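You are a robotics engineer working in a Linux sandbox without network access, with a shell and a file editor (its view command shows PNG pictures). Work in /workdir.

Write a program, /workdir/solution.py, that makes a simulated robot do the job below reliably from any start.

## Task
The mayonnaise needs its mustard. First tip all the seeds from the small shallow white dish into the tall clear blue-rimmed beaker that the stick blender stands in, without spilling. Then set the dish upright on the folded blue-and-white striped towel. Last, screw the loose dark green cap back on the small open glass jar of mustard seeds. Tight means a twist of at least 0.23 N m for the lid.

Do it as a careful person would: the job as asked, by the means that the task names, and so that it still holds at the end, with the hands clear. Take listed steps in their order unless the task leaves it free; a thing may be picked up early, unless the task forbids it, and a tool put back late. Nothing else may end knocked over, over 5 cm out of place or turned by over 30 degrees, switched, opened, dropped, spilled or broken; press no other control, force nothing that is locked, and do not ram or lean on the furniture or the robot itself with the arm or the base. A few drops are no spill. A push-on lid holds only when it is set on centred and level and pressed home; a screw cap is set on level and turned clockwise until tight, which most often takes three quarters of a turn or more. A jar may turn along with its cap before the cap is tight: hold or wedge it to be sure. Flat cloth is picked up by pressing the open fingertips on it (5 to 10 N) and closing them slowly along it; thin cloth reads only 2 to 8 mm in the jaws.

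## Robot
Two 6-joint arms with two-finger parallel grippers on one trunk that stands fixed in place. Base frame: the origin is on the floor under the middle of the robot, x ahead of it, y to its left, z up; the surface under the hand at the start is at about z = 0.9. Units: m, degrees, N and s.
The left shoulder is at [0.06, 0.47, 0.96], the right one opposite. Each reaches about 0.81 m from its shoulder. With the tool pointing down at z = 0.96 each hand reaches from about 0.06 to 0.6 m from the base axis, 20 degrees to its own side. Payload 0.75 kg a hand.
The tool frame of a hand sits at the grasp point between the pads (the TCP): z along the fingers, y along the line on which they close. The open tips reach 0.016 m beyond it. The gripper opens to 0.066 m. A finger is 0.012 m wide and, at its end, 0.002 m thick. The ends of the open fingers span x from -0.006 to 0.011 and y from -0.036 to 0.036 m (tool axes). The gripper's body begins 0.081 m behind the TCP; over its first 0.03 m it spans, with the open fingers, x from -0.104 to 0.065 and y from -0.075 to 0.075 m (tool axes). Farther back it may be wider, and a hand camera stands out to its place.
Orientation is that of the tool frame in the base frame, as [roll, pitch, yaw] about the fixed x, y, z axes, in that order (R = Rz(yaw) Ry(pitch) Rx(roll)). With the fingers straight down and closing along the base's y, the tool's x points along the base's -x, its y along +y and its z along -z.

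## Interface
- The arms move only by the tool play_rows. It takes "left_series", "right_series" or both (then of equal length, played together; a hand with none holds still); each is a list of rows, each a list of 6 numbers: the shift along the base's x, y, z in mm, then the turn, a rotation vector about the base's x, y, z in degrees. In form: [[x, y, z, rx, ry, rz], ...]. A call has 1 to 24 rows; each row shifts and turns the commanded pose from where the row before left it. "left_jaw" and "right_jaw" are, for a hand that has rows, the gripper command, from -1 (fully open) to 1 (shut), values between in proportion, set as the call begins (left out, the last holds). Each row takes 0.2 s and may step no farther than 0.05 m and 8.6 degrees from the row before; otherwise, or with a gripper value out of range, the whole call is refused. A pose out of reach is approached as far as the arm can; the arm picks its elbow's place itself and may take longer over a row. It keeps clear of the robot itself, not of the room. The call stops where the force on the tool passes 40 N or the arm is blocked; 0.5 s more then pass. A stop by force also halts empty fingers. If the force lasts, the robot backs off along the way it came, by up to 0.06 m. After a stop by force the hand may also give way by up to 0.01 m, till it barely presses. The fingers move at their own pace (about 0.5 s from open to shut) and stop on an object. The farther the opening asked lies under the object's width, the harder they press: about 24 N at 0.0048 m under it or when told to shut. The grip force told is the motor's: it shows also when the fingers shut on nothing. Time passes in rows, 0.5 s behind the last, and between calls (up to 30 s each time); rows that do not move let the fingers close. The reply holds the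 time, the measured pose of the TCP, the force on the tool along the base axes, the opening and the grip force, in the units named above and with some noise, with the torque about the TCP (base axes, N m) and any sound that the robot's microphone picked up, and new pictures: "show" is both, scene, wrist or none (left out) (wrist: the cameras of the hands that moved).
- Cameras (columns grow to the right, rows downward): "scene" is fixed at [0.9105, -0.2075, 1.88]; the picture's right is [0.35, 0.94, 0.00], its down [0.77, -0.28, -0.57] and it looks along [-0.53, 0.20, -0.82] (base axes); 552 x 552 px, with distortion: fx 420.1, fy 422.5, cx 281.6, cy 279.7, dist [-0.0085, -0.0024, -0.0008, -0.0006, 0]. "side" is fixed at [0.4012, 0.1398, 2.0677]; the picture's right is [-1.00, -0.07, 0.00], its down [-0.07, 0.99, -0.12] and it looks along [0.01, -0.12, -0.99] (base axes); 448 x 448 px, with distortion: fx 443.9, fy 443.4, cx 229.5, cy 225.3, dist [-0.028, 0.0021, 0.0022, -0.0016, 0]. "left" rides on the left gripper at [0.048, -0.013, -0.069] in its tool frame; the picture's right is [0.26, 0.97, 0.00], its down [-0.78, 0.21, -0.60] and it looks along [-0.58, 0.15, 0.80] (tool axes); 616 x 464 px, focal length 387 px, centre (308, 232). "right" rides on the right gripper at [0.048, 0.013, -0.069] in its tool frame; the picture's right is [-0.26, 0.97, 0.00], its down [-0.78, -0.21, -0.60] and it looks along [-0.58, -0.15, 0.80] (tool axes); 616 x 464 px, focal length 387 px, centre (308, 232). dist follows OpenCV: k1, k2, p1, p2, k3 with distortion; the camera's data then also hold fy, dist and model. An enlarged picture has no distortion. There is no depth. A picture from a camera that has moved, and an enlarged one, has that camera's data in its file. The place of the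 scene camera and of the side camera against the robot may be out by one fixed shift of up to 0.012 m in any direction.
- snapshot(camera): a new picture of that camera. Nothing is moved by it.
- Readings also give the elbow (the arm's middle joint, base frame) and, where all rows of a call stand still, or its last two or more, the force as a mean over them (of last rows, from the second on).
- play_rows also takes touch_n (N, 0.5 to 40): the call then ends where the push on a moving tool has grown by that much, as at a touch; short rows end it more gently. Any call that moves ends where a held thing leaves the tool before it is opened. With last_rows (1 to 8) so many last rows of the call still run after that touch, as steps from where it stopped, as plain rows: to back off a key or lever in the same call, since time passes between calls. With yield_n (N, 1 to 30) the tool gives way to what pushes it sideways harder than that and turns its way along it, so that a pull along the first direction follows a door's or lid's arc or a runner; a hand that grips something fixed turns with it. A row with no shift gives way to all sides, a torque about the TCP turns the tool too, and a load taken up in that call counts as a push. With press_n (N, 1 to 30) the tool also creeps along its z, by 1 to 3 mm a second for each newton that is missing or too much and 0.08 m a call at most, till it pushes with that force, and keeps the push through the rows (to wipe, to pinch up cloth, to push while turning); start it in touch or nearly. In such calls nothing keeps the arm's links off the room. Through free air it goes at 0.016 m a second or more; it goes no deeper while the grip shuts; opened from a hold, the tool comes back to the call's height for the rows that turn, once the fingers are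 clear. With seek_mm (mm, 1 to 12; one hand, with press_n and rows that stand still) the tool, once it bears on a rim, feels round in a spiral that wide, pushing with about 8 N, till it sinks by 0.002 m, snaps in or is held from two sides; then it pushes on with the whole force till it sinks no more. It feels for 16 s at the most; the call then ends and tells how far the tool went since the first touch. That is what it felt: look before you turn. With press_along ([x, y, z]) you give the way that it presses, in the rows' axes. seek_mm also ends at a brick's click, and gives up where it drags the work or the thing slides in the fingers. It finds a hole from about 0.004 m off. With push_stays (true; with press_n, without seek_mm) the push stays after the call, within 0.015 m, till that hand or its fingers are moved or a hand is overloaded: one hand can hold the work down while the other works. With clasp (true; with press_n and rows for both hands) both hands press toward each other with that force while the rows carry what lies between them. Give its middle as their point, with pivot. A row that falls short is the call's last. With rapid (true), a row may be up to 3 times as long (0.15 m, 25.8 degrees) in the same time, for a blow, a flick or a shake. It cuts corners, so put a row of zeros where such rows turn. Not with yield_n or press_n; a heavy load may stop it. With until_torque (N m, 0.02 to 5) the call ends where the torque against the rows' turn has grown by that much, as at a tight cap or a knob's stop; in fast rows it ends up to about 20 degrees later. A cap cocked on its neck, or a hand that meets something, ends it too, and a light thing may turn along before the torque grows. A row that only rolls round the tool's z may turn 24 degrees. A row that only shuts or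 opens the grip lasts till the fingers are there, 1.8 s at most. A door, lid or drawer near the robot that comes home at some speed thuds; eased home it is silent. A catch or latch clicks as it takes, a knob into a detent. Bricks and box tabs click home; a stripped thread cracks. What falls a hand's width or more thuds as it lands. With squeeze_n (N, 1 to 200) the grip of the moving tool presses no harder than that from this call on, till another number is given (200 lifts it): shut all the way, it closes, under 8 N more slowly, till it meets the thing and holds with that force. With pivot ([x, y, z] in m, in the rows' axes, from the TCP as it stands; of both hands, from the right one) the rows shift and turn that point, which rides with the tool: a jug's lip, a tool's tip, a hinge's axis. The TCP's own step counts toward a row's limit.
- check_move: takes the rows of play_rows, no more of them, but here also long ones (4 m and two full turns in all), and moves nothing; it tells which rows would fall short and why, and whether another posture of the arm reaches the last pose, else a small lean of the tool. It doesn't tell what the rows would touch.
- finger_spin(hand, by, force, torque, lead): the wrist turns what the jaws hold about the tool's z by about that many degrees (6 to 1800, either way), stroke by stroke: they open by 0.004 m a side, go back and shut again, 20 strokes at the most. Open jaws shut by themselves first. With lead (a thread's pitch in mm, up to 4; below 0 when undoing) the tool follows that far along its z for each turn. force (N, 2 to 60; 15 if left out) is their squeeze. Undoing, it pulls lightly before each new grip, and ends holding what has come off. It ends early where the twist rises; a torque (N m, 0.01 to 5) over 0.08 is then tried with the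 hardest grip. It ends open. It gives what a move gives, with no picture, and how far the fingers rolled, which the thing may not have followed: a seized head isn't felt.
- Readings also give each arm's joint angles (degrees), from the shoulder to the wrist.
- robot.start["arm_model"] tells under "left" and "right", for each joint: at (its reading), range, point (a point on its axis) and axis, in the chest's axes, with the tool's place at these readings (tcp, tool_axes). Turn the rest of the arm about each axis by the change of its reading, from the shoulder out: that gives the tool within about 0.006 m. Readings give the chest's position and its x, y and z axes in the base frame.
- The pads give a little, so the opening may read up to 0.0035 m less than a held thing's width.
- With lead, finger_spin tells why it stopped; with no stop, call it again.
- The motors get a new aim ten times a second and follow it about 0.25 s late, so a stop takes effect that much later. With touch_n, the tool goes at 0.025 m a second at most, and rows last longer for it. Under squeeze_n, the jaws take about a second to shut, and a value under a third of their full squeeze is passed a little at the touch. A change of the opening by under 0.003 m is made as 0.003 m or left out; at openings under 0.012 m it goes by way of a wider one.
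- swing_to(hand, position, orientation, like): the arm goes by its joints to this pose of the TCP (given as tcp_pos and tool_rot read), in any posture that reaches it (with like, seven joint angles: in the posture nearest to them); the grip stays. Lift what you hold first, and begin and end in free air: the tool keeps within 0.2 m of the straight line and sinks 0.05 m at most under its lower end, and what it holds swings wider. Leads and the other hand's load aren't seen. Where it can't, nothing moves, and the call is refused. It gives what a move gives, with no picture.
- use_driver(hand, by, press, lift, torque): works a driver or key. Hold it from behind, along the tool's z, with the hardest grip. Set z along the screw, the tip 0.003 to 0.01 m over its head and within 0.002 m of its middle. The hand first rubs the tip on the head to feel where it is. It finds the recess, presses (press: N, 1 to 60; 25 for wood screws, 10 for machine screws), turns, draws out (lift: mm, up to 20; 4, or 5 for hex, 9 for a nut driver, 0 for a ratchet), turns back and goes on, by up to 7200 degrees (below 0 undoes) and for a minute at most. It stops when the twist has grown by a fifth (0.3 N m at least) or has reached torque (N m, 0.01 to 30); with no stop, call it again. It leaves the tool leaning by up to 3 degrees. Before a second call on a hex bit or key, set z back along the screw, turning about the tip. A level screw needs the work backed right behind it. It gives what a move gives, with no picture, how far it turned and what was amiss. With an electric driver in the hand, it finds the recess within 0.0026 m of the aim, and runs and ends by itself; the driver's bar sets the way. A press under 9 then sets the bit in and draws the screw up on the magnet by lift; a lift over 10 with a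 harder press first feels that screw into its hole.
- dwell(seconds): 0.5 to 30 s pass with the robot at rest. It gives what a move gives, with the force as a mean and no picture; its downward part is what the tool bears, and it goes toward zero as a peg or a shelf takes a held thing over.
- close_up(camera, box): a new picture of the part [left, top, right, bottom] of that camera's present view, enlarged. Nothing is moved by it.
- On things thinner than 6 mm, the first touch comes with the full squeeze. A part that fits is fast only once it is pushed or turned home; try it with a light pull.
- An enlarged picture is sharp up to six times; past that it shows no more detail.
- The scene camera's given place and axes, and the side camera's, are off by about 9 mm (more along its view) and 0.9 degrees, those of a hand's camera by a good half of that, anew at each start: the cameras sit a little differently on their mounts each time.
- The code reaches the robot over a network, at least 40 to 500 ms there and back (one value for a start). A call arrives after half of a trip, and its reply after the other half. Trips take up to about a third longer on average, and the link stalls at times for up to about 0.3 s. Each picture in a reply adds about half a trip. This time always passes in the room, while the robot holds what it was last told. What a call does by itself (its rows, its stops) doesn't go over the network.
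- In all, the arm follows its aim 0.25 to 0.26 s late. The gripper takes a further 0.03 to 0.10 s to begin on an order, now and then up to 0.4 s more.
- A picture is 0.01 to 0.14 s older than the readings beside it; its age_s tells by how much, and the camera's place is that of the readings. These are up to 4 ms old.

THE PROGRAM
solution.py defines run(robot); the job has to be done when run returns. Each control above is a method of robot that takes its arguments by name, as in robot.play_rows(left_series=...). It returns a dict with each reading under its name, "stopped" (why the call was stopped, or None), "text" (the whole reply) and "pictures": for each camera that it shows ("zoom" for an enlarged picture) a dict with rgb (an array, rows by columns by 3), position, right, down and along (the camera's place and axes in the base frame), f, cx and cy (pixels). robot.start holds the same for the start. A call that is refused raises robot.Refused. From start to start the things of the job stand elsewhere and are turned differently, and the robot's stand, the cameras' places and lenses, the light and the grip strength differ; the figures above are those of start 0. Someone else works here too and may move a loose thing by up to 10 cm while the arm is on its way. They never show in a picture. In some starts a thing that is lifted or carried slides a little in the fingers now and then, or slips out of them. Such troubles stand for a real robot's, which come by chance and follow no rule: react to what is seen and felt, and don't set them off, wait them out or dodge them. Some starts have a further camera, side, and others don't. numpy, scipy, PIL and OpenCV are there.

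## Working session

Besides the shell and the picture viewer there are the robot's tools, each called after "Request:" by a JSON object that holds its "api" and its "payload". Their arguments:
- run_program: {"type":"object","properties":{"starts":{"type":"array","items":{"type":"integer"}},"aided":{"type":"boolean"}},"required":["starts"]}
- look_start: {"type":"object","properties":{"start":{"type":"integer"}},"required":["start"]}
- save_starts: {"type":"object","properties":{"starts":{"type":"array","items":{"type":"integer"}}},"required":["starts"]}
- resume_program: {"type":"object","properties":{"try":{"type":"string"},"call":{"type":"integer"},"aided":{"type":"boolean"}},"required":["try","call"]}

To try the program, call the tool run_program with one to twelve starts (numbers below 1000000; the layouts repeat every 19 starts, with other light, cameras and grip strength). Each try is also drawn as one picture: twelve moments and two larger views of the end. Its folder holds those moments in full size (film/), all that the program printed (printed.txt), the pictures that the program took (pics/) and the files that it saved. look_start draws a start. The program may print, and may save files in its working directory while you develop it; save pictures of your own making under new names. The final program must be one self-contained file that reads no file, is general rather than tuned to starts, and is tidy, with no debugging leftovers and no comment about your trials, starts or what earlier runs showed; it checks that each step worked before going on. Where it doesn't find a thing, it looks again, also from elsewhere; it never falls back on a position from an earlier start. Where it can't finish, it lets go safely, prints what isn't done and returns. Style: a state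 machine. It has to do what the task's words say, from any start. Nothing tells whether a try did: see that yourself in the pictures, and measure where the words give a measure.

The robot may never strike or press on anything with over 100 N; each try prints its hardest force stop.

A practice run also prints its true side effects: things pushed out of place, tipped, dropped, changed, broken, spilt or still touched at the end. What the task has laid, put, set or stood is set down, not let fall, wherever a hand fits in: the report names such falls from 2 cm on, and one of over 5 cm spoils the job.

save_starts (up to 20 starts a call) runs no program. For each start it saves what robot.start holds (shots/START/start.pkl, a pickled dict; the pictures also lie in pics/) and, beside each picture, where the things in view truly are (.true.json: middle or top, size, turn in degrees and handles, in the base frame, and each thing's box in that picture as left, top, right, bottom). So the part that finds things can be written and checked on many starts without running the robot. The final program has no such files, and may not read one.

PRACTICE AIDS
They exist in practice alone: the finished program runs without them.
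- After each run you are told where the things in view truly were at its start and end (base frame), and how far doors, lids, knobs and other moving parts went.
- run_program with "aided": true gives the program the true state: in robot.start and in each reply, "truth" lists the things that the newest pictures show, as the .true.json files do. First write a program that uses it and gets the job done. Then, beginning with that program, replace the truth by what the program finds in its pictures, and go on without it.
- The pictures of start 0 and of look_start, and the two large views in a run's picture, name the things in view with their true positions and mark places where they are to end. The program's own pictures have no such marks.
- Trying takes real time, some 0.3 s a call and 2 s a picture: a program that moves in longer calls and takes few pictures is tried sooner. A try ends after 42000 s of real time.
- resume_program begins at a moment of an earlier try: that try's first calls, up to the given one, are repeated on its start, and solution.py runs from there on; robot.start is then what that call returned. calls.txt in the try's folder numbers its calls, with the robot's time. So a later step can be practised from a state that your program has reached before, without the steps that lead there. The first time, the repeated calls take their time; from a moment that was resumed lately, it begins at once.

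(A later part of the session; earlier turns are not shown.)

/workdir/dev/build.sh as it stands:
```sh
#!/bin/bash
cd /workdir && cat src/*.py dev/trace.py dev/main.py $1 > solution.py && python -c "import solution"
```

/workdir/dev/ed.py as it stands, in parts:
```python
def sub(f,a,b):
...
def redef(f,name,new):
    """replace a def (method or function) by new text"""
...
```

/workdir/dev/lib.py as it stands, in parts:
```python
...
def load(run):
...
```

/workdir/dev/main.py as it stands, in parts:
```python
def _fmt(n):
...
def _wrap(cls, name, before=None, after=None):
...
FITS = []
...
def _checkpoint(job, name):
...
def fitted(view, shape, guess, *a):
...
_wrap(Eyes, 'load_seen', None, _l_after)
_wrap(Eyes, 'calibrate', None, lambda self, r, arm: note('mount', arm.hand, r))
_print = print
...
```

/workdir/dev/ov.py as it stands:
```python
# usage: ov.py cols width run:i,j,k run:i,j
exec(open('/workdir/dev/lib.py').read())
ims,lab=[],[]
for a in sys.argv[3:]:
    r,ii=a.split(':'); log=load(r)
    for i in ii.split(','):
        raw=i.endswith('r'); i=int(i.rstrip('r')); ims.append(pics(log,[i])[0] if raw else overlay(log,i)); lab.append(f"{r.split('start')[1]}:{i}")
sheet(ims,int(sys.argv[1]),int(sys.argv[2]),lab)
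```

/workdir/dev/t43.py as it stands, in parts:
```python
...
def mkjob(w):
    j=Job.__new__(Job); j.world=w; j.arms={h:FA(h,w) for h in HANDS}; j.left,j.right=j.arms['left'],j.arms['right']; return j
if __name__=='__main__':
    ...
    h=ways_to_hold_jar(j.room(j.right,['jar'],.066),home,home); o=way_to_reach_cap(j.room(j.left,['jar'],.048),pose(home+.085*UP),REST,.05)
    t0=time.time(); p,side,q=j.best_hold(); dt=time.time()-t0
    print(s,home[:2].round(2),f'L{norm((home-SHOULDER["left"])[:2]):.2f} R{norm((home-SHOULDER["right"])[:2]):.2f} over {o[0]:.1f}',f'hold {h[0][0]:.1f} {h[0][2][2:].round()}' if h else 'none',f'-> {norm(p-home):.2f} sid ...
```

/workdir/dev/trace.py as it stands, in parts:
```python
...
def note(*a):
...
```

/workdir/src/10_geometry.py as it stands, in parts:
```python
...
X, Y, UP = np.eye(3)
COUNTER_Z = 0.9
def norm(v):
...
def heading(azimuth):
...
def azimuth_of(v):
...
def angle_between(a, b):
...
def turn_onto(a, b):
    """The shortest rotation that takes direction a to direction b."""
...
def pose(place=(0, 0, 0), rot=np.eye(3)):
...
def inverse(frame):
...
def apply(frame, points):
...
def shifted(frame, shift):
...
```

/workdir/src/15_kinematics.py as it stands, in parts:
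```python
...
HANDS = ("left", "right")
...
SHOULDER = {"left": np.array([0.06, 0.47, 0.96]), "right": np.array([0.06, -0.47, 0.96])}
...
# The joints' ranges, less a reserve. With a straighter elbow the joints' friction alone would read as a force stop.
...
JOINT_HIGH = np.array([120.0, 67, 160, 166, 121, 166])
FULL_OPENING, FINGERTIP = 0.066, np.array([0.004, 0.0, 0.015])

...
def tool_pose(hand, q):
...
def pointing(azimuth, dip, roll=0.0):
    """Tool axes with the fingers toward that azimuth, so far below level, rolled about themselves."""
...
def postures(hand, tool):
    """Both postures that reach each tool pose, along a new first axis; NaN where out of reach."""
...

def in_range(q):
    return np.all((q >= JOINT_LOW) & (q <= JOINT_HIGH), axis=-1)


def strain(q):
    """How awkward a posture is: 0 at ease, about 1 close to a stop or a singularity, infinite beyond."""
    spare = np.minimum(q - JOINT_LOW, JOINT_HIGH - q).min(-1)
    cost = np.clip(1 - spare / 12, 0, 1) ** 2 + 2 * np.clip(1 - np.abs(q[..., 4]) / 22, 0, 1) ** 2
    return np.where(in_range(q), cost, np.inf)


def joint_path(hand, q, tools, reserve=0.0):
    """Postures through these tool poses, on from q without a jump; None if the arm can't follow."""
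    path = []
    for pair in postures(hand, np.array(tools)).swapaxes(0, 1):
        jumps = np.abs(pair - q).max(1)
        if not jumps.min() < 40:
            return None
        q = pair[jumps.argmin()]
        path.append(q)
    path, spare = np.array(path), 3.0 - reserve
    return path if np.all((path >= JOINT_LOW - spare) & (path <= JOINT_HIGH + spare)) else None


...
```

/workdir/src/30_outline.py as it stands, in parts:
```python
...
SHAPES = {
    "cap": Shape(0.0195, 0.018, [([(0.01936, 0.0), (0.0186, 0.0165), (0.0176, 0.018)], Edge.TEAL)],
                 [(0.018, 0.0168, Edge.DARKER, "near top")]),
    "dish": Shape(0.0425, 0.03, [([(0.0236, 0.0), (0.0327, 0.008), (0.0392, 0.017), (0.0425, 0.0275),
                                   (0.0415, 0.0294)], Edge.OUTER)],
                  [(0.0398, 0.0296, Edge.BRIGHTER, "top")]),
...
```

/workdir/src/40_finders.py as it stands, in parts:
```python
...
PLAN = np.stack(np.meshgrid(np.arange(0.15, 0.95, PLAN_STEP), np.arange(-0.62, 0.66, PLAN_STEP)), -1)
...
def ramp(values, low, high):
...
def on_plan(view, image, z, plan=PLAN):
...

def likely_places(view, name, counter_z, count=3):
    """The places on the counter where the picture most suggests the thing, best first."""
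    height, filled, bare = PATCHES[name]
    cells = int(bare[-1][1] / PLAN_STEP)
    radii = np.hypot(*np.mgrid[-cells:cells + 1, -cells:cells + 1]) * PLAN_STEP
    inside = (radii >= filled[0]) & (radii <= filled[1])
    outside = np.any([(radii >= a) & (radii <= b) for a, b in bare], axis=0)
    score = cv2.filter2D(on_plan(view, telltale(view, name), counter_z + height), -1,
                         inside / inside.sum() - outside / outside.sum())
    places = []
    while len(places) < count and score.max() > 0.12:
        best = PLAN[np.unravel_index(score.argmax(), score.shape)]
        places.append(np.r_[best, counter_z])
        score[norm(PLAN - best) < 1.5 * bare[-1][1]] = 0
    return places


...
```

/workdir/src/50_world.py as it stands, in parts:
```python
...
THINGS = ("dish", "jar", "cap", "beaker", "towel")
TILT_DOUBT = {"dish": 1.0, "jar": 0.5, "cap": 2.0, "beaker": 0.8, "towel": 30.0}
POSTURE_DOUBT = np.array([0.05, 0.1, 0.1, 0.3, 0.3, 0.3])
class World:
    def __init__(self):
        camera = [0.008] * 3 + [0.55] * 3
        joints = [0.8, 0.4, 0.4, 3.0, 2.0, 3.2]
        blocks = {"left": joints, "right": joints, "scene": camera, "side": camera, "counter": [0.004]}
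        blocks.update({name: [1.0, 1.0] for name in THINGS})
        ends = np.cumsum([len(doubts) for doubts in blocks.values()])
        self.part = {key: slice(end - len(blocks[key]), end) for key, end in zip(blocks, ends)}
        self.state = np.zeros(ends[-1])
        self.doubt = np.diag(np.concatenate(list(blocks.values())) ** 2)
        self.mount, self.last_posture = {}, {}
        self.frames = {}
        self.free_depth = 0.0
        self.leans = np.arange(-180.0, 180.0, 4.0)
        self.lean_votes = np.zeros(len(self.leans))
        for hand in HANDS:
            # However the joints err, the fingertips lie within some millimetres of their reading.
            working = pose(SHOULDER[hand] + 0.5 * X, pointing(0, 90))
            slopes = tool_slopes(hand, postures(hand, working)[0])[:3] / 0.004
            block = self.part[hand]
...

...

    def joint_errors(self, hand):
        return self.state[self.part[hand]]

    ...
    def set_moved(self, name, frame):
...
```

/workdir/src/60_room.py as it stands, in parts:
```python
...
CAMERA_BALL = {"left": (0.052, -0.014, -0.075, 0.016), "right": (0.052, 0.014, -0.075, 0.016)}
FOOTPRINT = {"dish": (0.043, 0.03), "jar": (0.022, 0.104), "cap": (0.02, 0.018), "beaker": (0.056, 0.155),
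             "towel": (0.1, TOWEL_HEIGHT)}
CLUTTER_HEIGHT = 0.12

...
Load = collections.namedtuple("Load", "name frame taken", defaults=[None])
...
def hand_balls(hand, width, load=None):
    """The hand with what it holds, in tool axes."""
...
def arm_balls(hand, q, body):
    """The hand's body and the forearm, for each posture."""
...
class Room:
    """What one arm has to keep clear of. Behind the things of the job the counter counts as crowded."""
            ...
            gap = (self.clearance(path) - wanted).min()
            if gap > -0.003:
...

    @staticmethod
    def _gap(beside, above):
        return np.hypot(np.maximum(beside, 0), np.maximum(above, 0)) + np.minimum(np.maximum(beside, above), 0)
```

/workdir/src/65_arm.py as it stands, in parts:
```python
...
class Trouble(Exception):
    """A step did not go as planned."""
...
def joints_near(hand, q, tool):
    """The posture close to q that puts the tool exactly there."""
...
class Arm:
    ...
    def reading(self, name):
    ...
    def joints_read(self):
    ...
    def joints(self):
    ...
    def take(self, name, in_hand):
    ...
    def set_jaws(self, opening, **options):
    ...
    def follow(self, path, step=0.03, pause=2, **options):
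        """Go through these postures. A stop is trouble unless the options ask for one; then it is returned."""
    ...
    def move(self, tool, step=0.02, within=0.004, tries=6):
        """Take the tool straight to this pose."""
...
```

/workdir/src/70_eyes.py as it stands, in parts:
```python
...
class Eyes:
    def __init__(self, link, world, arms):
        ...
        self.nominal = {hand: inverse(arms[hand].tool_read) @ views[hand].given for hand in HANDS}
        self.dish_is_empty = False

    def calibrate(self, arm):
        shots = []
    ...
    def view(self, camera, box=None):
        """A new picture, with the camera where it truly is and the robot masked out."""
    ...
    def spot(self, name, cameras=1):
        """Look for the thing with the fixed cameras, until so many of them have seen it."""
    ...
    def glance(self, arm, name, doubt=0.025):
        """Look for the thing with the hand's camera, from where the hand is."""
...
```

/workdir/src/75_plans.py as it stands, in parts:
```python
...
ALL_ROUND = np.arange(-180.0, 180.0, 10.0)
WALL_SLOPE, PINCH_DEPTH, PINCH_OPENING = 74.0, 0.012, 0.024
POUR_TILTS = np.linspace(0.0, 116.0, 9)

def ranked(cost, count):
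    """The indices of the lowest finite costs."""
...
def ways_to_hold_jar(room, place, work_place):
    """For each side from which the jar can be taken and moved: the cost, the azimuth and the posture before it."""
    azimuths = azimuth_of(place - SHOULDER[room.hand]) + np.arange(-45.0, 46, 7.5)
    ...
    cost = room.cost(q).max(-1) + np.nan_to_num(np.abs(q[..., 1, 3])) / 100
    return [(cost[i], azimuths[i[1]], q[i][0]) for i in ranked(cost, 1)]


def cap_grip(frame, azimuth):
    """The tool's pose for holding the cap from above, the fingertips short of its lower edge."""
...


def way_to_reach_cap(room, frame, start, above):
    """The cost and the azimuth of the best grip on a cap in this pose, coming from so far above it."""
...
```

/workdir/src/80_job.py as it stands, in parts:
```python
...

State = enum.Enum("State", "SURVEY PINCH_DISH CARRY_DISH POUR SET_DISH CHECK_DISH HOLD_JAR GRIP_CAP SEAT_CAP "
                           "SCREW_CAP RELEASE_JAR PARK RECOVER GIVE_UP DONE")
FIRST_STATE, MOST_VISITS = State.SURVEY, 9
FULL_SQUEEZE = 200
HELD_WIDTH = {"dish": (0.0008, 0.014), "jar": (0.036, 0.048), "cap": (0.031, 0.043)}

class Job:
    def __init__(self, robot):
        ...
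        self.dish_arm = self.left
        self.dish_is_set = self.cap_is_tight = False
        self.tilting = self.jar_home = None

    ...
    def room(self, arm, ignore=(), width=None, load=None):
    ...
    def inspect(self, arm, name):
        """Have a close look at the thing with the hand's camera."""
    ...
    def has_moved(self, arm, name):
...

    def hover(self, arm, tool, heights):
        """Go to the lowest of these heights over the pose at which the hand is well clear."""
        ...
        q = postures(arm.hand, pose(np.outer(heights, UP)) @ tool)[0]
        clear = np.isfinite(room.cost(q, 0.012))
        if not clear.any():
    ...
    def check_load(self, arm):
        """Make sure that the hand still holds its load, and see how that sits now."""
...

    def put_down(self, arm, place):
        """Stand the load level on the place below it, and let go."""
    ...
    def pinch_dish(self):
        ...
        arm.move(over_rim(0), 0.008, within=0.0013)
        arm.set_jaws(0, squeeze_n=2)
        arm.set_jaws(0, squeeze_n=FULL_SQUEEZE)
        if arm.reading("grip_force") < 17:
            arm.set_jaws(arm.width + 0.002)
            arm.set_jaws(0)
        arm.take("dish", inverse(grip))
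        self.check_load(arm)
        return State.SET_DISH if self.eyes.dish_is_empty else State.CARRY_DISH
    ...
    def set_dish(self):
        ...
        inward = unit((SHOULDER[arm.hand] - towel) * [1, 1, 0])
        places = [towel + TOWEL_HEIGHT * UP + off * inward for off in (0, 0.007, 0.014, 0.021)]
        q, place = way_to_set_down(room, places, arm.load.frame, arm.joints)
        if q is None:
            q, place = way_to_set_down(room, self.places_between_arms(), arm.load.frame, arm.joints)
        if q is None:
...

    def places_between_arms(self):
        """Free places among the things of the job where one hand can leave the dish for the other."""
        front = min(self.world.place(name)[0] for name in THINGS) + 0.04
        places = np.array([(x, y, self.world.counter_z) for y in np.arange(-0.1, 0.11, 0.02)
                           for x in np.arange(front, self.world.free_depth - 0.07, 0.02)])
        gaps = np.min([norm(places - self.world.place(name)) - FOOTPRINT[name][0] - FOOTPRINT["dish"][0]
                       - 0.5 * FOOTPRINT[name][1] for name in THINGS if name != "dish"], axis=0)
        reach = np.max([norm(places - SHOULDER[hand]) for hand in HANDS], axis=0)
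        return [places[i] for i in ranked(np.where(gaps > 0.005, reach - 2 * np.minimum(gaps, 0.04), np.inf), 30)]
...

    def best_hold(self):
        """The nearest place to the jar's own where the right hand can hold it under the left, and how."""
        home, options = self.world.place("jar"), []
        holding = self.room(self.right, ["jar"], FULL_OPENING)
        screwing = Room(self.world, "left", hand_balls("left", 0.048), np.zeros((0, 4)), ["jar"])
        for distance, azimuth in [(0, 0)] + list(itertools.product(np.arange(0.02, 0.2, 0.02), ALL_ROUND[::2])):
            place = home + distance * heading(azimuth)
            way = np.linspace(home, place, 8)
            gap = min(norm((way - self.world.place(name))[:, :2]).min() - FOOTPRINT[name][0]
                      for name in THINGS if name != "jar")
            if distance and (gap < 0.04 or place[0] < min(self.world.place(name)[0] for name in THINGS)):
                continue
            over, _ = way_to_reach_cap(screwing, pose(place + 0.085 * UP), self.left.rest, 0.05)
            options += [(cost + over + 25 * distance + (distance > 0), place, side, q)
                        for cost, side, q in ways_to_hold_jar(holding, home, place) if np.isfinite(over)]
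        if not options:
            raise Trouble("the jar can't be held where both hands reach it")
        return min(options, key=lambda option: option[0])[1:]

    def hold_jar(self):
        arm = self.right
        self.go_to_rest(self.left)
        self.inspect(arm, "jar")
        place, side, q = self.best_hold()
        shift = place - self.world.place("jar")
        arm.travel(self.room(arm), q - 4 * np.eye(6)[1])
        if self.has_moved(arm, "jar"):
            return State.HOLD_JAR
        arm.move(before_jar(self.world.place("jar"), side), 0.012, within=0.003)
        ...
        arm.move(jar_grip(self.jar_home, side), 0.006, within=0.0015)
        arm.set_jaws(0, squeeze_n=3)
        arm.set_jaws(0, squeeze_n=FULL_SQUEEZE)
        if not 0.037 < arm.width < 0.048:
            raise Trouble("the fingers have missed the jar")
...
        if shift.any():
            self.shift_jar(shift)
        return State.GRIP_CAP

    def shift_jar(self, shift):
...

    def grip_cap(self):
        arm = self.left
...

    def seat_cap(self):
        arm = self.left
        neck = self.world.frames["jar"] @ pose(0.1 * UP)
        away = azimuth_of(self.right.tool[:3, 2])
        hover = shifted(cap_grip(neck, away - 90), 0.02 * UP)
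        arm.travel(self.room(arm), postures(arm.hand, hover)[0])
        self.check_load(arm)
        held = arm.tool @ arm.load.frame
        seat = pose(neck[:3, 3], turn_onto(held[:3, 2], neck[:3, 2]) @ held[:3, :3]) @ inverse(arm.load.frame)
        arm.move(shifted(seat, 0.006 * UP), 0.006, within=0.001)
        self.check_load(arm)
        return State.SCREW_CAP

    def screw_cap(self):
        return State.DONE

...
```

```bash
cd /workdir && python - <<'E'
exec(open('dev/ed.py').read())
sub('15','''    spare = np.minimum(q - JOINT_LOW, JOINT_HIGH - q).min(-1)
    cost = np.clip(1 - spare / 12, 0, 1) ** 2''','''    spare = (np.minimum(q - JOINT_LOW, JOINT_HIGH - q) / [12, 12, 7, 12, 12, 12]).min(-1)
    cost = np.clip(1 - spare, 0, 1) ** 2''')
sub('40','def likely_places(','''def counter_front(view):
    """The x at which the pale counter begins."""
    pale = on_plan(view, ramp(view.grey, 0.5, 0.7), COUNTER_Z)[np.abs(PLAN[:, 0, 1]) < 0.3]
    return PLAN[0, np.argmax(pale.mean(0) > 0.5), 0]


def likely_places(''')
sub('70','        self.dish_is_empty = False\n','        self.dish_is_empty = False\n        world.front = max(counter_front(view) for view in self.fixed.values())\n')
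sub('50','        self.free_depth = 0.0\n','        self.front = self.free_depth = 0.0\n')
sub('50','    def joint_errors(','''    def gaps_round(self, name, places):
        """How much bare counter would be left round the thing at each of these places."""
        gaps = [places[..., 0] - self.front - 0.015, self.free_depth - 0.025 - places[..., 0]]
        gaps += [norm((places - self.place(other))[..., :2]) - FOOTPRINT[other][0]
                 for other in self.frames if other != name]
        return np.min(gaps, axis=0) - FOOTPRINT[name][0]

    def joint_errors(''')
s=open('src/60_room.py').read(); a=s.index('FOOTPRINT = '); b=s.index('CLUTTER_HEIGHT = '); fp=s[a:b]
open('src/60_room.py','w').write(s[:a]+s[b:])
sub('50','TILT_DOUBT = {','# The radius and the height that each thing takes up.\n'+fp+'TILT_DOUBT = {')
redef('75','cap_grip','''
def cap_grip(frame, azimuth, ahead=0.0):
    """The tool's pose for holding the cap from above, the fingertips short of its lower edge."""
    rot = pointing(azimuth, 90.0)
    return frame @ pose(0.02 * UP - ahead * rot[..., 0], rot)
''')
sub('75','def way_to_reach_cap(','''def way_to_screw(room, jar):
    """The cost and the first azimuth of the stroke that has most room over the jar."""
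    heights = np.array([CAP_TIGHT, CAP_HOVER])[:, None] * UP
    q = postures(room.hand, cap_grip(jar @ pose(heights), ALL_ROUND[:, None]))[0]
    cost = room.cost(q).max(-1)
    cost = np.max([np.roll(cost, k) for k in range(int(STROKE / 10) + 1)], axis=0)
    return next(((cost[i], ALL_ROUND[i]) for i in ranked(cost, 1)), (np.inf, None))


def way_to_reach_cap(''')
sub('75','POUR_TILTS = ','''CAP_HOVER, CAP_SET_ON, CAP_TIGHT = 0.114, 0.089, 0.086    # the cap's lower edge above the jar's foot
STROKE, THREAD_PITCH = 120.0, 0.003
POUR_TILTS = ''')
sub('75','''    """For each side from which the jar can be taken and moved: the cost, the azimuth and the posture before it."""''',
 '''    """The best sides from which to take and move the jar: the cost, the azimuth and the postures on the way."""''')
sub('75','q[i][0]) for i in ranked(cost, 1)]\n\n\ndef cap_grip','q[i]) for i in ranked(cost, 3)]\n\n\ndef cap_grip')
redef('80','places_between_arms','''
    def places_between_arms(self):
        """Free places where one hand can leave the dish for the other."""
        places = np.array([(x, y, self.world.counter_z) for x, y in PLAN[::10, ::10].reshape(-1, 2)])
        gaps = self.world.gaps_round("dish", places)
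        reach = np.max([norm(places - SHOULDER[hand]) for hand in HANDS], axis=0)
        return [places[i] for i in ranked(np.where(gaps > 0.012, reach - 2 * np.minimum(gaps, 0.05), np.inf), 30)]
''')
sub('80','for off in (0, 0.007, 0.014, 0.021)','for off in np.linspace(0, 0.028, 5)')
redef('80','best_hold','''
    def best_hold(self):
        """The nearest place to the jar's own where the right hand can hold it for the left, and how."""
        home, options = self.world.place("jar"), []
        holding = self.room(self.right, ["jar"], FULL_OPENING)
        for distance in np.arange(0, 0.22, 0.015):
            for place in home + distance * heading(ALL_ROUND[::2] if distance else ALL_ROUND[:1]):
                gaps = self.world.gaps_round("jar", np.linspace(home, place, 9))
                if gaps.min() >= min(gaps[0], 0.012):
                    options += [(cost + self.capping_cost(place, q[-1]) + 25 * distance + (distance > 0),
                                 place, side, q[0]) for cost, side, q in ways_to_hold_jar(holding, home, place)]
            best = min(options, key=lambda option: option[0], default=[np.inf])
            if best[0] < 25 * distance + 3.5:
                break
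        if not np.isfinite(best[0]):
            raise Trouble("the jar can't be held where both hands reach it")
        return best[1:]

    def capping_cost(self, place, holding):
        """How hard the left hand's work would be with the jar held there by the right arm in that posture."""
        body, jar = hand_balls("left", CAP_OPENING), Load("jar", inverse(tool_pose("right", holding)) @ pose(place))
        over_jar, over_cap = (Room(self.world, "left", body, arm_balls("right", holding, hand_balls("right", 0.043, load)),
                                   ["jar", "cap"]) for load in (None, jar))
        cost, _ = way_to_screw(over_jar, pose(place))
        if np.isfinite(cost) and not self.cap_is_on:
            cost += way_to_reach_cap(over_cap, self.world.frames["cap"], self.left.rest, 0.04)[0]
        return cost
''')
sub('80','FULL_SQUEEZE = 200\n','FULL_SQUEEZE, CAP_OPENING = 200, 0.054\n')
sub('80','self.dish_is_set = self.cap_is_tight = False','self.dish_is_set = self.cap_is_on = self.cap_is_tight = False')
sub('80','self.tilting = self.jar_home = None','self.tilting = self.jar_home = self.stroke_start = None\n        self.turned = 0.0')
sub('80','''    def put_down(''','''    @staticmethod
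    def close_on(arm, name, frame):
        """Shut the fingers softly on the thing in that pose, then squeeze."""
        arm.set_jaws(0, squeeze_n=2)
        arm.set_jaws(0, squeeze_n=FULL_SQUEEZE)
        for _ in range(2):
            if arm.reading("grip_force") < 17:
                arm.set_jaws(arm.width + 0.002)
                arm.set_jaws(0)
        least, most = HELD_WIDTH[name]
        if not least < arm.width < most:
            raise Trouble(f"the fingers have missed the {name}")
        arm.take(name, inverse(arm.tool) @ frame)

    def put_down(''')
sub('80','''        arm.set_jaws(0, squeeze_n=2)
        arm.set_jaws(0, squeeze_n=FULL_SQUEEZE)
        if arm.reading("grip_force") < 17:
            arm.set_jaws(arm.width + 0.002)
            arm.set_jaws(0)
        arm.take("dish", inverse(grip))
''','''        self.close_on(arm, "dish", arm.tool @ inverse(grip))
''')
sub('80','''        arm.set_jaws(0, squeeze_n=3)
        arm.set_jaws(0, squeeze_n=FULL_SQUEEZE)
        if not 0.037 < arm.width < 0.048:
            raise Trouble("the fingers have missed the jar")
        arm.take("jar", inverse(arm.tool) @ pose(self.jar_home))
        if shift.any():
            self.shift_jar(shift)
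        return State.GRIP_CAP
''','''        self.close_on(arm, "jar", pose(self.jar_home))
        if shift.any():
            self.shift_jar(shift)
        return State.SIGHT_NECK
''')
sub('80','HOLD_JAR GRIP_CAP SEAT_CAP "\n                           "SCREW_CAP RELEASE_JAR','HOLD_JAR SIGHT_NECK GRIP_CAP "\n                           "SEAT_CAP SCREW_CAP TIGHTEN_CAP RELEASE_JAR')
redef('80','grip_cap','''
    def sight_neck(self):
        """Look at the held jar from three sides, in the posture in which the cap will be set on."""
        arm = self.left
        self.world.set_moved("jar", self.world.frames["jar"])
        self.eyes.spot("jar")
        _, self.stroke_start = way_to_screw(self.room(arm, ["jar"], CAP_OPENING), self.world.frames["jar"])
        if self.stroke_start is None:
            raise Trouble("the left hand has no room over the jar")
        arm.set_jaws(FULL_OPENING)
        self.hover(arm, cap_grip(self.world.frames["jar"], self.stroke_start), [CAP_HOVER], 0.006)
        sightings = self.eyes.glance(arm, "jar", 0.008)
        for _ in range(2):
            arm.follow([arm.joints + STROKE / 2 * ROLL], 0.04)
            sightings += self.eyes.glance(arm, "jar", 0.008)
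        if sightings < 2:
            raise Trouble("the jar's neck doesn't show")
        return State.GRIP_CAP

    def grip_cap(self):
        arm = self.left
        self.inspect(arm, "cap")
        _, side = way_to_reach_cap(self.room(arm, ["cap"], CAP_OPENING), self.world.frames["cap"], arm.joints, 0.04)
        if side is None:
            raise Trouble("the left hand finds no way to take the cap")

        def over_cap(height):
            return shifted(cap_grip(self.world.frames["cap"], side, 0.0015), height * UP)

        self.hover(arm, over_cap(0), [0.035, 0.06, 0.1])
        if self.has_moved(arm, "cap"):
            return State.GRIP_CAP
        arm.set_jaws(CAP_OPENING)
        arm.move(over_cap(0.02), 0.012, within=0.002)
        if self.has_moved(arm, "cap"):
            return State.RECOVER
        arm.move(over_cap(0), 0.008, within=0.0015)
        self.close_on(arm, "cap", self.world.frames["cap"])
        arm.move(shifted(arm.tool, 0.03 * UP), 0.012, tries=0)
        self.check_load(arm)
        return State.SEAT_CAP
''')
sub('80','def hover(self, arm, tool, heights):','def hover(self, arm, tool, heights, least=0.012):')
sub('80','room.cost(q, 0.012))','room.cost(q, least))')
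sub('15','FULL_OPENING, FINGERTIP','ROLL = np.eye(6)[5]\nFULL_OPENING, FINGERTIP')
redef('80','seat_cap','''
    def seat_cap(self):
        arm, jar = self.left, self.world.frames["jar"]

        def with_cap_at(height):
            held = arm.tool @ arm.load.frame
            return pose(apply(jar, height * UP), turn_onto(held[:3, 2], UP) @ held[:3, :3]) @ inverse(arm.load.frame)

        self.hover(arm, cap_grip(jar, self.stroke_start), CAP_HOVER + np.array([0.002, 0.008, 0.014]), 0.005)
        self.check_load(arm)
        arm.move(with_cap_at(0.1035), 0.005, within=0.001)
        arm.move(with_cap_at(CAP_SET_ON - 0.002), 0.003, tries=0)
        self.check_load(arm)
        return State.SCREW_CAP
''')
redef('80','screw_cap','''
    def cap_on_jar(self):
        """The pose of the cap as it sits on the jar, seen from the left hand; None if it doesn't show there."""
        fit = fitted(self.eyes.view("left"), SHAPES["cap"], self.world.frames["jar"] @ pose(CAP_SET_ON * UP), 0.01, 8.0)
        return fit.frame if fit.match > 0.6 and fit.shown > 0.3 else None

    def screw_cap(self):
        arm = self.left
        arm.set_jaws(CAP_OPENING)
        arm.load = None
        start = postures(arm.hand, cap_grip(self.world.frames["jar"] @ pose(CAP_SET_ON * UP), self.stroke_start))[0]
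        arm.follow([arm.joints + (start - arm.joints) * ROLL], 0.04)
        cap = self.cap_on_jar()
        if cap is None:
            raise Trouble("the cap isn't on the jar")
        middle = apply(cap, SHAPES["cap"].height / 2 * UP)
        arm.move(cap_grip(pose(middle - SHAPES["cap"].height / 2 * UP), self.stroke_start), 0.005, within=0.0012, tries=3)
        self.close_on(arm, "cap", cap)
        before = arm.joints
        end = joints_near(arm.hand, before, shifted(arm.tool, -(0.001 + THREAD_PITCH * STROKE / 360) * UP))
        stopped = arm.follow([end + STROKE * ROLL], 0.02, until_torque=0.15)
        self.turned += (arm.joints - before) @ ROLL
        return State.TIGHTEN_CAP if stopped else State.SCREW_CAP

    def tighten_cap(self):
        return State.DONE
''')
sub('dev/main.py',"_wrap(Eyes, 'calibrate'","""def _c_after(self, r):
    f = FITS[-1]; j = self.world.place('jar')
    note('on jar' if r is not None else 'NOT on jar', f'm{f.match:.2f} s{f.shown:.2f}', ((f.place - j) * 1e3).round(1), f'tilt {angle_between(f.axis, UP):.1f} turned {self.turned:.0f} |', _fmt('cap'), _fmt('jar'))
_wrap(Job, 'cap_on_jar', None, _c_after)
_wrap(Eyes, 'calibrate'""")
E
cat > dev/e8.py <<'E'
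def _tighten(self):
    note('===== EXP'); _checkpoint(self,'TIGHTEN_CAP'); L=self.left
    def st():
        m=L.reading('moment'); self.eyes.view('right')
        note('spin',L.joints[5].round(1),'aim',(L.aim[5]-L.joints_read[5]).round(1),'M',m[2],self.right.reading('moment')[2],f'w{L.width*1e3:.1f} F{L.reading("grip_force"):.0f}','cap',_fmt('cap'),'jar',_fmt('jar'))
    st()
    for d in [2]*8+[4]*5+[10]*3:
        L.follow([L.joints+d*ROLL],0.01,pause=3); st()
    return State.DONE
Job.tighten_cap=_tighten
E
sed -i 's/j.world=w;/j.world=w; j.cap_is_on=False; w.front=.25;/; s/h\[0\]\[2\]\[2:\]/h[0][2][0][2:]/; s/o=way_to_reach_cap(j.room(j.left,\[.jar.\],.048),pose(home+.085\*UP),REST,.05)/o=way_to_screw(j.room(j.left,["jar"],.048),pose(home))/' dev/t43.py
python dev/t43.py 2>&1 | cut -c1-130 | tail -20; dev/build.sh dev/e8.py
```

```text
0 [0.31 0.01] L0.52 R0.54 over inf hold 1.6 [136.   0. -44.  -0.] -> 0.03 side 0 [136.   0. -44.  -0.] 1.2s
1 [0.29 0.02] L0.51 R0.54 over inf hold 1.6 [137.   0. -44.   0.] -> 0.01 side 0 [137.   0. -44.   0.] 1.2s
2 [0.34 0.05] L0.50 R0.59 over inf hold 1.6 [125.  -0. -40.   0.] -> 0.01 side 0 [125.  -0. -40.   0.] 1.8s
3 [0.33 0.11] L0.46 R0.64 over 0.0 hold 2.0 [111.  41. -40. -28.] -> 0.00 side -15 [111.  41. -40. -28.] 2.4s
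4 [0.48 0.15] L0.53 R0.75 over inf hold 2.1 [ 83.  -0. -21.  -0.] -> 0.07 side 0 [ 83.  -0. -21.  -0.] 0.6s
5 [0.41 0.1 ] L0.51 R0.67 over inf hold 1.6 [106.  -0. -31.   0.] -> 0.01 side 0 [106.  -0. -31.   0.] 2.4s
6 [0.34 0.2 ] L0.38 R0.73 over 0.0 hold 1.7 [ 91.   0. -24.   0.] -> 0.00 side 0 [ 91.   0. -24.   0.] 2.0s
7 [0.28 0.18] L0.37 R0.68 over 0.0 hold 1.6 [104.   0. -30.  -0.] -> 0.00 side 0 [104.   0. -30.  -0.] 1.7s
8 [0.34 0.13] L0.44 R0.66 over 0.0 hold 1.6 [110.  -0. -33.   0.] -> 0.00 side 0 [110.  -0. -33.   0.] 2.2s
9 [0.31 0.21] L0.37 R0.72 over 0.0 hold 1.7 [ 93.  -0. -25.   0.] -> 0.00 side 0 [ 93.  -0. -25.   0.] 1.7s
10 [0.37 0.08] L0.49 R0.63 over 0.4 hold 1.6 [116.   0. -36.  -0.] -> 0.00 side 0 [116.   0. -36.  -0.] 2.0s
11 [0.34 0.08] L0.49 R0.61 over 0.0 hold 1.6 [120.  -0. -38.  -0.] -> 0.00 side 0 [120.  -0. -38.  -0.] 1.9s
12 [ 0.41 -0.01] L0.59 R0.58 over inf hold 1.9 [125.  39. -46. -24.] -> 0.11 side -15 [125.  39. -46. -24.] 1.2s
13 [ 0.36 -0.  ] L0.56 R0.56 over inf hold 1.6 [133.   0. -43.  -0.] -> 0.07 side 0 [133.   0. -43.  -0.] 1.5s
14 [0.36 0.12] L0.46 R0.66 over 0.0 hold 1.6 [109.  -0. -33.  -0.] -> 0.00 side 0 [109.  -0. -33.  -0.] 2.3s
15 [0.36 0.16] L0.43 R0.70 over 0.0 hold 1.6 [100.   0. -29.  -0.] -> 0.00 side 0 [100.   0. -29.  -0.] 2.7s
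16 [0.32 0.1 ] L0.45 R0.63 over 0.0 hold 1.8 [116.  21. -38. -15.] -> 0.00 side -8 [116.  21. -38. -15.] 2.1s
17 [0.29 0.16] L0.39 R0.67 over 0.0 hold 1.6 [107.  -0. -32.   0.] -> 0.00 side 0 [107.  -0. -32.   0.] 2.0s
18 [0.37 0.14] L0.45 R0.68 over 0.0 hold 1.6 [104.   0. -31.  -0.] -> 0.00 side 0 [104.   0. -31.  -0.] 3.0s
```

```bash
cd /workdir && python - <<'E'
exec(open('dev/ed.py').read())
sub('15','''JOINT_LOW = np.array([-120.0, -70, 52, -166, -98, -166])
JOINT_HIGH = np.array([120.0, 67, 160, 166, 121, 166])''','''JOINT_LOW = np.array([-120.0, -70, 51, -166, -98, -166])
JOINT_HIGH = np.array([120.0, 67, 160, 166, 121, 166])''')
sub('15','def joint_path(hand, q, tools, reserve=0.0):','def joint_path(hand, q, tools):')
sub('15','''    path, spare = np.array(path), 3.0 - reserve
    return path if np.all((path >= JOINT_LOW - spare) & (path <= JOINT_HIGH + spare)) else None''','''    return np.array(path) if in_range(np.array(path), grace=4.0).all() else None''')
redef('15','in_range','''
def in_range(q, grace=0.0):
    return np.all((q >= JOINT_LOW - grace) & (q <= JOINT_HIGH + grace), axis=-1)
''')
sub('80','cost, _ = way_to_screw(over_jar, pose(place))','cost, _ = way_to_screw(over_jar, pose(place + 0.008 * heading(azimuth_of(place - SHOULDER["left"]))))')
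E
dev/build.sh dev/e8.py
```

```text
(no output)
```

Request:
{"api": "run_program", "payload": {"starts": [9,12], "aided": true}}

```text
start 9: the program ran to its end; ended at 363 s after 195 calls; force stops 0; side effects: mustard seed jar is still touched; mustard seed jar/cap is still touched; picture: runs/012_start9/film.png
truly, at the start (base frame, m): dish of mustard seeds middle [0.458, 0.095, 0.915], turned 97.0 degrees; blending beaker middle [0.643, 0.278, 0.977], turned -90.0 degrees; folded tea towel middle [0.387, -0.124, 0.908], turned 40.0 degrees; mustard seed jar middle [0.313, 0.206, 0.95], turned 139.0 degrees; lid middle [0.42, 0.25, 0.909], turned -90.0 degrees; top drawer middle [0.479, 0.365, 0.78], slid to 0.0 (shut 0.0, open 0.475); blender turbo key middle [0.695, 0.296, 1.203], slid to -0.0 (shut 0.0, open 0.002); blender shaft middle [0.67, 0.287, 1.0], turned -70.0 degrees; pestle middle [0.63, -0.62, 0.919], turned -10.0 degrees; blender on key middle [0.701, 0.298, 1.227], slid to -0.0 (shut 0.0, open 0.002); stick blender middle [0.719, 0.304, 1.171], turned -70.0 degrees
truly, at the end (base frame, m): dish of mustard seeds middle [0.389, -0.127, 0.932], turned 123.0 degrees; blending beaker middle [0.643, 0.278, 0.977], turned -90.0 degrees; folded tea towel middle [0.387, -0.124, 0.908], turned 40.0 degrees; mustard seed jar middle [0.304, 0.2, 0.951], turned 107.0 degrees; lid middle [0.306, 0.203, 0.996], turned 40.0 degrees; top drawer middle [0.479, 0.365, 0.78], slid to 0.0 (shut 0.0, open 0.475); blender shaft middle [0.67, 0.287, 1.0], turned -70.0 degrees; second drawer middle [0.479, 0.365, 0.636], slid to 0.0 (shut 0.0, open 0.475); stick blender middle [0.719, 0.304, 1.171], turned -70.0 degrees; blender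 turbo key middle [0.695, 0.296, 1.203], slid to -0.0 (shut 0.0, open 0.002); milk jug middle [0.652, -0.093, 0.95], turned -70.0 degrees
truly, parts that move: top drawer slides from 0 (shut) to 475 (open) mm: 0 at the start, 0 to 0 on the way, 0 at the end; blender turbo key slides from 0 (shut) to 2 (open) mm: -0 at the start, -0 to -0 on the way, -0 at the end; blender on key slides from 0 (shut) to 2 (open) mm: -0 at the start, -0 to -0 on the way, -0 at the end; speed dial turns from 0 (shut) to 160 (open) degrees: 0 at the start, 0 to 0 on the way, 0 at the end; socket switch turns from -9 (shut) to 9 (open) degrees: 9 at the start, 9 to 9 on the way, 9 at the end; second drawer slides from 0 (shut) to 475 (open) mm: 0 at the start, 0 to 0 on the way, 0 at the end; double base unit drawer slides from 0 (shut) to 475 (open) mm: 0 at the start, 0 to 0 on the way, 0 at the end; third drawer slides from 0 (shut) to 475 (open) mm: 0 at the start, 0 to 0 on the way, 0 at the end
SIGHT_NECK: the jar's neck doesn't show

start 12: the program ran to its end; ended at 371 s after 216 calls; force stops 0; side effects: mustard seed jar is still touched; mustard seed jar/cap is still touched; picture: runs/012_start12/film.png
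truly, at the start (base frame, m): dish of mustard seeds middle [0.478, 0.093, 0.915], turned -140.0 degrees; blending beaker middle [0.643, 0.228, 0.977], turned -90.0 degrees; folded tea towel middle [0.372, -0.177, 0.908], turned 160.0 degrees; mustard seed jar middle [0.41, -0.01, 0.95], turned 12.0 degrees; lid middle [0.42, 0.2, 0.909], turned -90.0 degrees; top drawer middle [0.479, 0.315, 0.78], slid to 0.0 (shut 0.0, open 0.475)
truly, at the end (base frame, m): dish of mustard seeds middle [0.376, -0.175, 0.932], turned -136.0 degrees; blending beaker middle [0.643, 0.228, 0.977], turned -90.0 degrees; folded tea towel middle [0.372, -0.177, 0.908], turned 160.0 degrees; mustard seed jar middle [0.349, 0.077, 0.953], turned -15.0 degrees; lid middle [0.349, 0.078, 0.997], turned 85.0 degrees; top drawer middle [0.479, 0.315, 0.78], slid to 0.0 (shut 0.0, open 0.475); blender shaft middle [0.67, 0.237, 1.0], turned -70.0 degrees; milk jug middle [0.652, -0.143, 0.95], turned -70.0 degrees; flowered cup middle [0.778, 0.141, 0.943], turned -70.0 degrees; second drawer middle [0.479, 0.315, 0.636], slid to 0.0 (shut 0.0, open 0.475); stick blender middle [0.719, 0.254, 1.171], turned -70.0 degrees; blender turbo key middle [0.695, 0.246, 1.203], slid to -0.0 (shut 0.0, open 0.002); blender on key middle [0.701, 0.248, 1.227], slid to -0.0 (shut 0.0, open 0.002)
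truly, parts that move: top drawer slides from 0 (shut) to 475 (open) mm: 0 at the start, 0 to 0 on the way, 0 at the end; blender turbo key slides from 0 (shut) to 2 (open) mm: -0 at the start, -0 to -0 on the way, -0 at the end; blender on key slides from 0 (shut) to 2 (open) mm: -0 at the start, -0 to -0 on the way, -0 at the end; speed dial turns from 0 (shut) to 160 (open) degrees: 0 at the start, 0 to 0 on the way, 0 at the end; socket switch turns from -9 (shut) to 9 (open) degrees: 9 at the start, 9 to 9 on the way, 9 at the end; second drawer slides from 0 (shut) to 475 (open) mm: 0 at the start, 0 to 0 on the way, 0 at the end; double base unit drawer slides from 0 (shut) to 475 (open) mm: 0 at the start, 0 to 0 on the way, 0 at the end; third drawer slides from 0 (shut) to 475 (open) mm: 0 at the start, 0 to 0 on the way, 0 at the end
SIGHT_NECK: the jar's neck doesn't show
```

```bash
cd /workdir && for s in 9 12; do echo "#### $s"; awk '/SIGHT_NECK t/{f=1} f' runs/012_start$s/notes.txt | grep -v '^  File\|^   \|see cap' | sed 's/0\.\([0-9][0-9][0-9]\)/.\1/g; s/, / /g' | cut -c1-170 | head -50; done
```

```text
#### 9
[102] ===== SIGHT_NECK t 19.900
[104] see jar scene m0.94 s0.38 c0.98 [-0.1  0.6] chi 5
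[108] see jar left m0.89 s0.54 c0.73 [-1.4  3.2] chi 13
[110]   no jar left m0.70 s0.61 c0.84 [-6.9 -5.8] chi 69
[112]   no jar left m0.67 s0.80 c0.71 [-10.5   4.7] chi 61
[112] PRINT SIGHT_NECK: the jar's neck doesn't show
[112] ===== RECOVER t 207.400
[112] ===== GRIP_CAP t 207.400
[125] held cap m0.96 s0.76 w37.9 F28 [ 1.6  0.1 18.8] [.418 .252 .935] tilt 0 | [.419 .251 .936] yaw -89 tilt 0
[125] ===== SEAT_CAP t 23.400
[128] held cap m0.98 s0.42 w37.9 F29 [ 1.4  0.1 19. ] [.311 .212 1.024] tilt 0 | [.313 .211 1.025] yaw -9 tilt 1
[133] held cap m0.98 s0.47 w38.2 F30 [ 1.4  0.2 18.1] [.313 .209 1.008] tilt 0 | [.314 .208 1.008] yaw -10 tilt 3
[133] ===== SCREW_CAP t 246.800
[136] on jar m0.98 s0.52 [ 0.7 -1.9 88.5] tilt 0.9 turned 0 | [.313 .207 .998] yaw -6 tilt 0 [.313 .207 0.95] yaw 136 tilt 0
[144] ===== SCREW_CAP t 273.800
[147] on jar m0.98 s0.54 [-1.7 -0.9 87.2] tilt 1.0 turned 120 | [0.31 .208 .996] yaw -125 tilt 0 [0.31 .208 0.95] yaw 137 tilt 0
[154] ===== SCREW_CAP t 301.100
[157] on jar m0.98 s0.48 [-0.9 -1.6 86. ] tilt 1.4 turned 239 | [.311 .207 .995] yaw 115 tilt 1 [.311 .208 0.95] yaw 137 tilt 1
[162] STOPPED play_rows stopped in row 9 (left hand): the torque grew by the amount asked; the commanded pose is now the measured one
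[162] ===== EXP
[163] spin 62.100 aim .000 M -.300 .110 w38.1 F29 cap [.312 .207 .995] yaw 88 tilt 1 jar [.312 .207 0.95] yaw 138 tilt 1
[165] spin 62.200 aim 2.000 M .210 -.160 w38.1 F29 cap [.312 .207 .995] yaw 88 tilt 1 jar [.312 .207 0.95] yaw 138 tilt 1
[167] spin 63.800 aim 2.300 M .290 -.210 w38.1 F29 cap [.312 .207 .995] yaw 86 tilt 0 jar [.312 .207 0.95] yaw 138 tilt 0
[169] spin 65.500 aim 2.700 M .360 -.280 w38.1 F29 cap [.312 .207 .995] yaw 84 tilt 0 jar [.312 .207 0.95] yaw 138 tilt 0
[171] spin 67.400 aim 2.800 M .360 -.370 w38.1 F28 cap [.312 .207 .995] yaw 82 tilt 0 jar [.312 .207 0.95] yaw 138 tilt 0
[173] spin 69.400 aim 2.700 M .370 -.340 w38.1 F29 cap [.312 .207 .995] yaw 81 tilt 0 jar [.312 .207 0.95] yaw 137 tilt 0
[175] spin 71.400 aim 2.700 M .450 -.360 w38.1 F29 cap [.312 .207 .995] yaw 79 tilt 0 jar [.312 .207 0.95] yaw 137 tilt 0
[177] spin 73.300 aim 2.800 M .490 -.360 w38.1 F29 cap [.312 .207 .995] yaw 77 tilt 0 jar [.312 .207 0.95] yaw 137 tilt 0
[179] spin 75.400 aim 2.700 M .510 -.400 w38.1 F28 cap [.312 .207 .995] yaw 75 tilt 0 jar [.312 .207 0.95] yaw 137 tilt 0
[181] spin 79.400 aim 2.700 M .500 -.430 w38.1 F29 cap [.312 .207 .995] yaw 71 tilt 0 jar [.312 .207 0.95] yaw 137 tilt 0
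[183] spin 83.100 aim 3.000 M .550 -.440 w38.1 F29 cap [.311 .207 .995] yaw 68 tilt 0 jar [.311 .207 0.95] yaw 135 tilt 0
[185] spin 88.600 aim 1.500 M .200 -.140 w38.1 F28 cap [0.31 .205 .995] yaw 63 tilt 0 jar [0.31 .205 0.95] yaw 130 tilt 0
[187] spin 91.900 aim 2.300 M .360 -.350 w38.1 F29 cap [.309 .205 .995] yaw 60 tilt 1 jar [.309 .204 0.95] yaw 127 tilt 1
[189] spin 95.300 aim 2.800 M .470 -.380 w37.9 F28 cap [.309 .205 .995] yaw 57 tilt 2 jar [.309 .204 .951] yaw 124 tilt 2
[191] spin 105.300 aim 2.900 M .570 -.410 w37.2 F27 cap [.308 .205 .995] yaw 53 tilt 3 jar [.307 .203 .951] yaw 120 tilt 3
[193] spin 115.700 aim 2.400 M .510 -.380 w37.2 F26 cap [.306 .202 .996] yaw 43 tilt 4 jar [.304 0.2 .951] yaw 110 tilt 4
[195] spin 124.600 aim 3.500 M .770 -.640 w37.4 F27 cap [.306 .203 .996] yaw 40 tilt 5 jar [.304 0.2 .951] yaw 107 tilt 5
[195] END 
#### 12
[116] ===== SIGHT_NECK t 204.400
[118] see jar scene m0.90 s0.43 c0.89 [2.6 0.8] chi 0
[125] see jar scene m0.89 s0.43 c0.89 [1.8 0.7] chi 0
[125]   no jar left m0.78 s0.80 c0.78 [ 4.3 19.3] chi 157
[129]   no jar scene m0.82 s0.26 c0.91 [2.2 3.9] 
[131]   no jar side m0.67 s0.03 c0.00 [ 1.1 -0.6] 
[131]   no jar left m0.88 s0.70 c0.78 [18.3  1.6] chi 79 MOVED
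[133] see jar left m0.92 s0.57 c0.57 [ 2.6 -0.8] chi 3
[133] PRINT SIGHT_NECK: the jar's neck doesn't show
[133] ===== RECOVER t 225.400
[133] ===== GRIP_CAP t 225.400
[146] held cap m1.00 s0.75 w37.8 F30 [ 3.5  0.  18.9] [.421 0.2   .936] tilt 1 | [.419 0.2 .936] yaw -90 tilt 1
[146] ===== SEAT_CAP t 246.000
[151] held cap m1.00 s0.63 w37.4 F30 [ 3.3  0.1 19. ] [.358 .079 1.028] tilt 0 | [.356 .079 1.027] yaw 23 tilt 1
[155] held cap m0.99 s0.58 w37.4 F30 [ 3.3  0.  19. ] [0.36  .082 1.   ] tilt 0 | [.358 .082 .999] yaw 23 tilt 1
[155] ===== SCREW_CAP t 263.000
[158] on jar m1.00 s0.81 [-0.5 -0.  89.1] tilt 0.3 turned 0 | [.358 .082 .998] yaw 23 tilt 0 [.358 .083 0.95] yaw 12 tilt 0
[165] ===== SCREW_CAP t 286.800
[168] on jar m0.97 s0.84 [ 1.4 -1.1 87.7] tilt 0.7 turned 120 | [0.36 .082 .996] yaw -97 tilt 0 [0.36 .082 0.95] yaw 12 tilt 0
[173] ===== SCREW_CAP t 31.200
[176] on jar m0.97 s0.72 [-1.3 -3.2 87. ] tilt 2.4 turned 240 | [.357 .079 .996] yaw 143 tilt 3 [.359 0.08 .951] yaw 10 tilt 3
[183] STOPPED play_rows stopped in row 5 (left hand): the torque grew by the amount asked; the commanded pose is now the measured one
[183] ===== EXP
[184] spin -89.700 aim .000 M -.220 .140 w38.1 F32 cap [.358 .079 .995] yaw 130 tilt 2 jar [0.36 .079 .951] yaw 9 tilt 2
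[186] spin -89.300 aim 1.600 M .190 -.080 w38.1 F31 cap [.358 .079 .995] yaw 129 tilt 2 jar [0.36 .079 .951] yaw 9 tilt 2
[188] spin -87.200 aim 1.600 M .240 -.100 w38.1 F32 cap [.358 .078 .995] yaw 127 tilt 2 jar [0.36 .079 .951] yaw 9 tilt 2
[190] spin -85.200 aim 1.600 M .280 -.140 w38.1 F32 cap [.358 .078 .995] yaw 125 tilt 2 jar [0.36 .079 .951] yaw 8 tilt 2
[192] spin -83.400 aim 1.800 M .350 -.150 w38.1 F31 cap [.358 .078 .995] yaw 123 tilt 2 jar [.359 .079 .951] yaw 8 tilt 2
[194] spin -81.600 aim 1.900 M .340 -.220 w38.1 F32 cap [.358 .078 .995] yaw 122 tilt 2 jar [.359 .079 .951] yaw 7 tilt 2
[196] spin -79.500 aim 1.800 M .280 -.200 w38.1 F32 cap [.357 .078 .995] yaw 120 tilt 2 jar [.359 .078 .951] yaw 5 tilt 2
[198] spin -77.400 aim 1.800 M .310 -.200 w38.1 F32 cap [.356 .078 .995] yaw 117 tilt 2 jar [.358 .078 .951] yaw 3 tilt 2
[200] spin -75.700 aim 2.000 M .420 -.260 w38.1 F31 cap [.356 .078 .995] yaw 116 tilt 2 jar [.357 .078 .951] yaw 3 tilt 2
[202] spin -72.000 aim 2.300 M .440 -.310 w38.1 F32 cap [.356 .078 .995] yaw 112 tilt 2 jar [.357 .078 .951] yaw 3 tilt 2
[204] spin -68.200 aim 2.500 M .460 -.330 w38.1 F32 cap [.356 .078 .996] yaw 108 tilt 2 jar [.357 .078 .951] yaw 3 tilt 2
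[206] spin -64.100 aim 2.500 M .520 -.270 w38.1 F32 cap [.356 .078 .996] yaw 104 tilt 1 jar [.357 .078 .951] yaw 3 tilt 1
[208] spin -61.000 aim 3.400 M .720 -.500 w38.1 F32 cap [.356 .078 .996] yaw 101 tilt 2 jar [.358 .078 .951] yaw 1 tilt 2
[210] spin -55.400 aim 1.700 M .410 -.290 w38.1 F31 cap [.355 .077 .996] yaw 96 tilt 1 jar [.355 .077 .951] yaw -5 tilt 1
[212] spin -46.300 aim 2.700 M .590 -.330 w38.1 F31 cap [.353 .076 .996] yaw 86 tilt 1 jar [.353 .075 .952] yaw -14 tilt 1
[214] spin -37.000 aim 3.400 M .760 -.450 w37.8 F30 cap [.351 .077 .997] yaw 85 tilt 1 jar [.351 .076 .952] yaw -15 tilt 1
[216] spin -28.000 aim 4.300 M 1.030 -.750 w37.8 F31 cap [.349 .078 .997] yaw 85 tilt 2 jar [.349 .077 .953] yaw -15 tilt 2
[216] END 
```

```bash
cd /workdir
python dev/ov.py 3 500 012_start9:108,110,112 012_start12:123,127,133 2>&1 | tail
```

```text
(no output)
```

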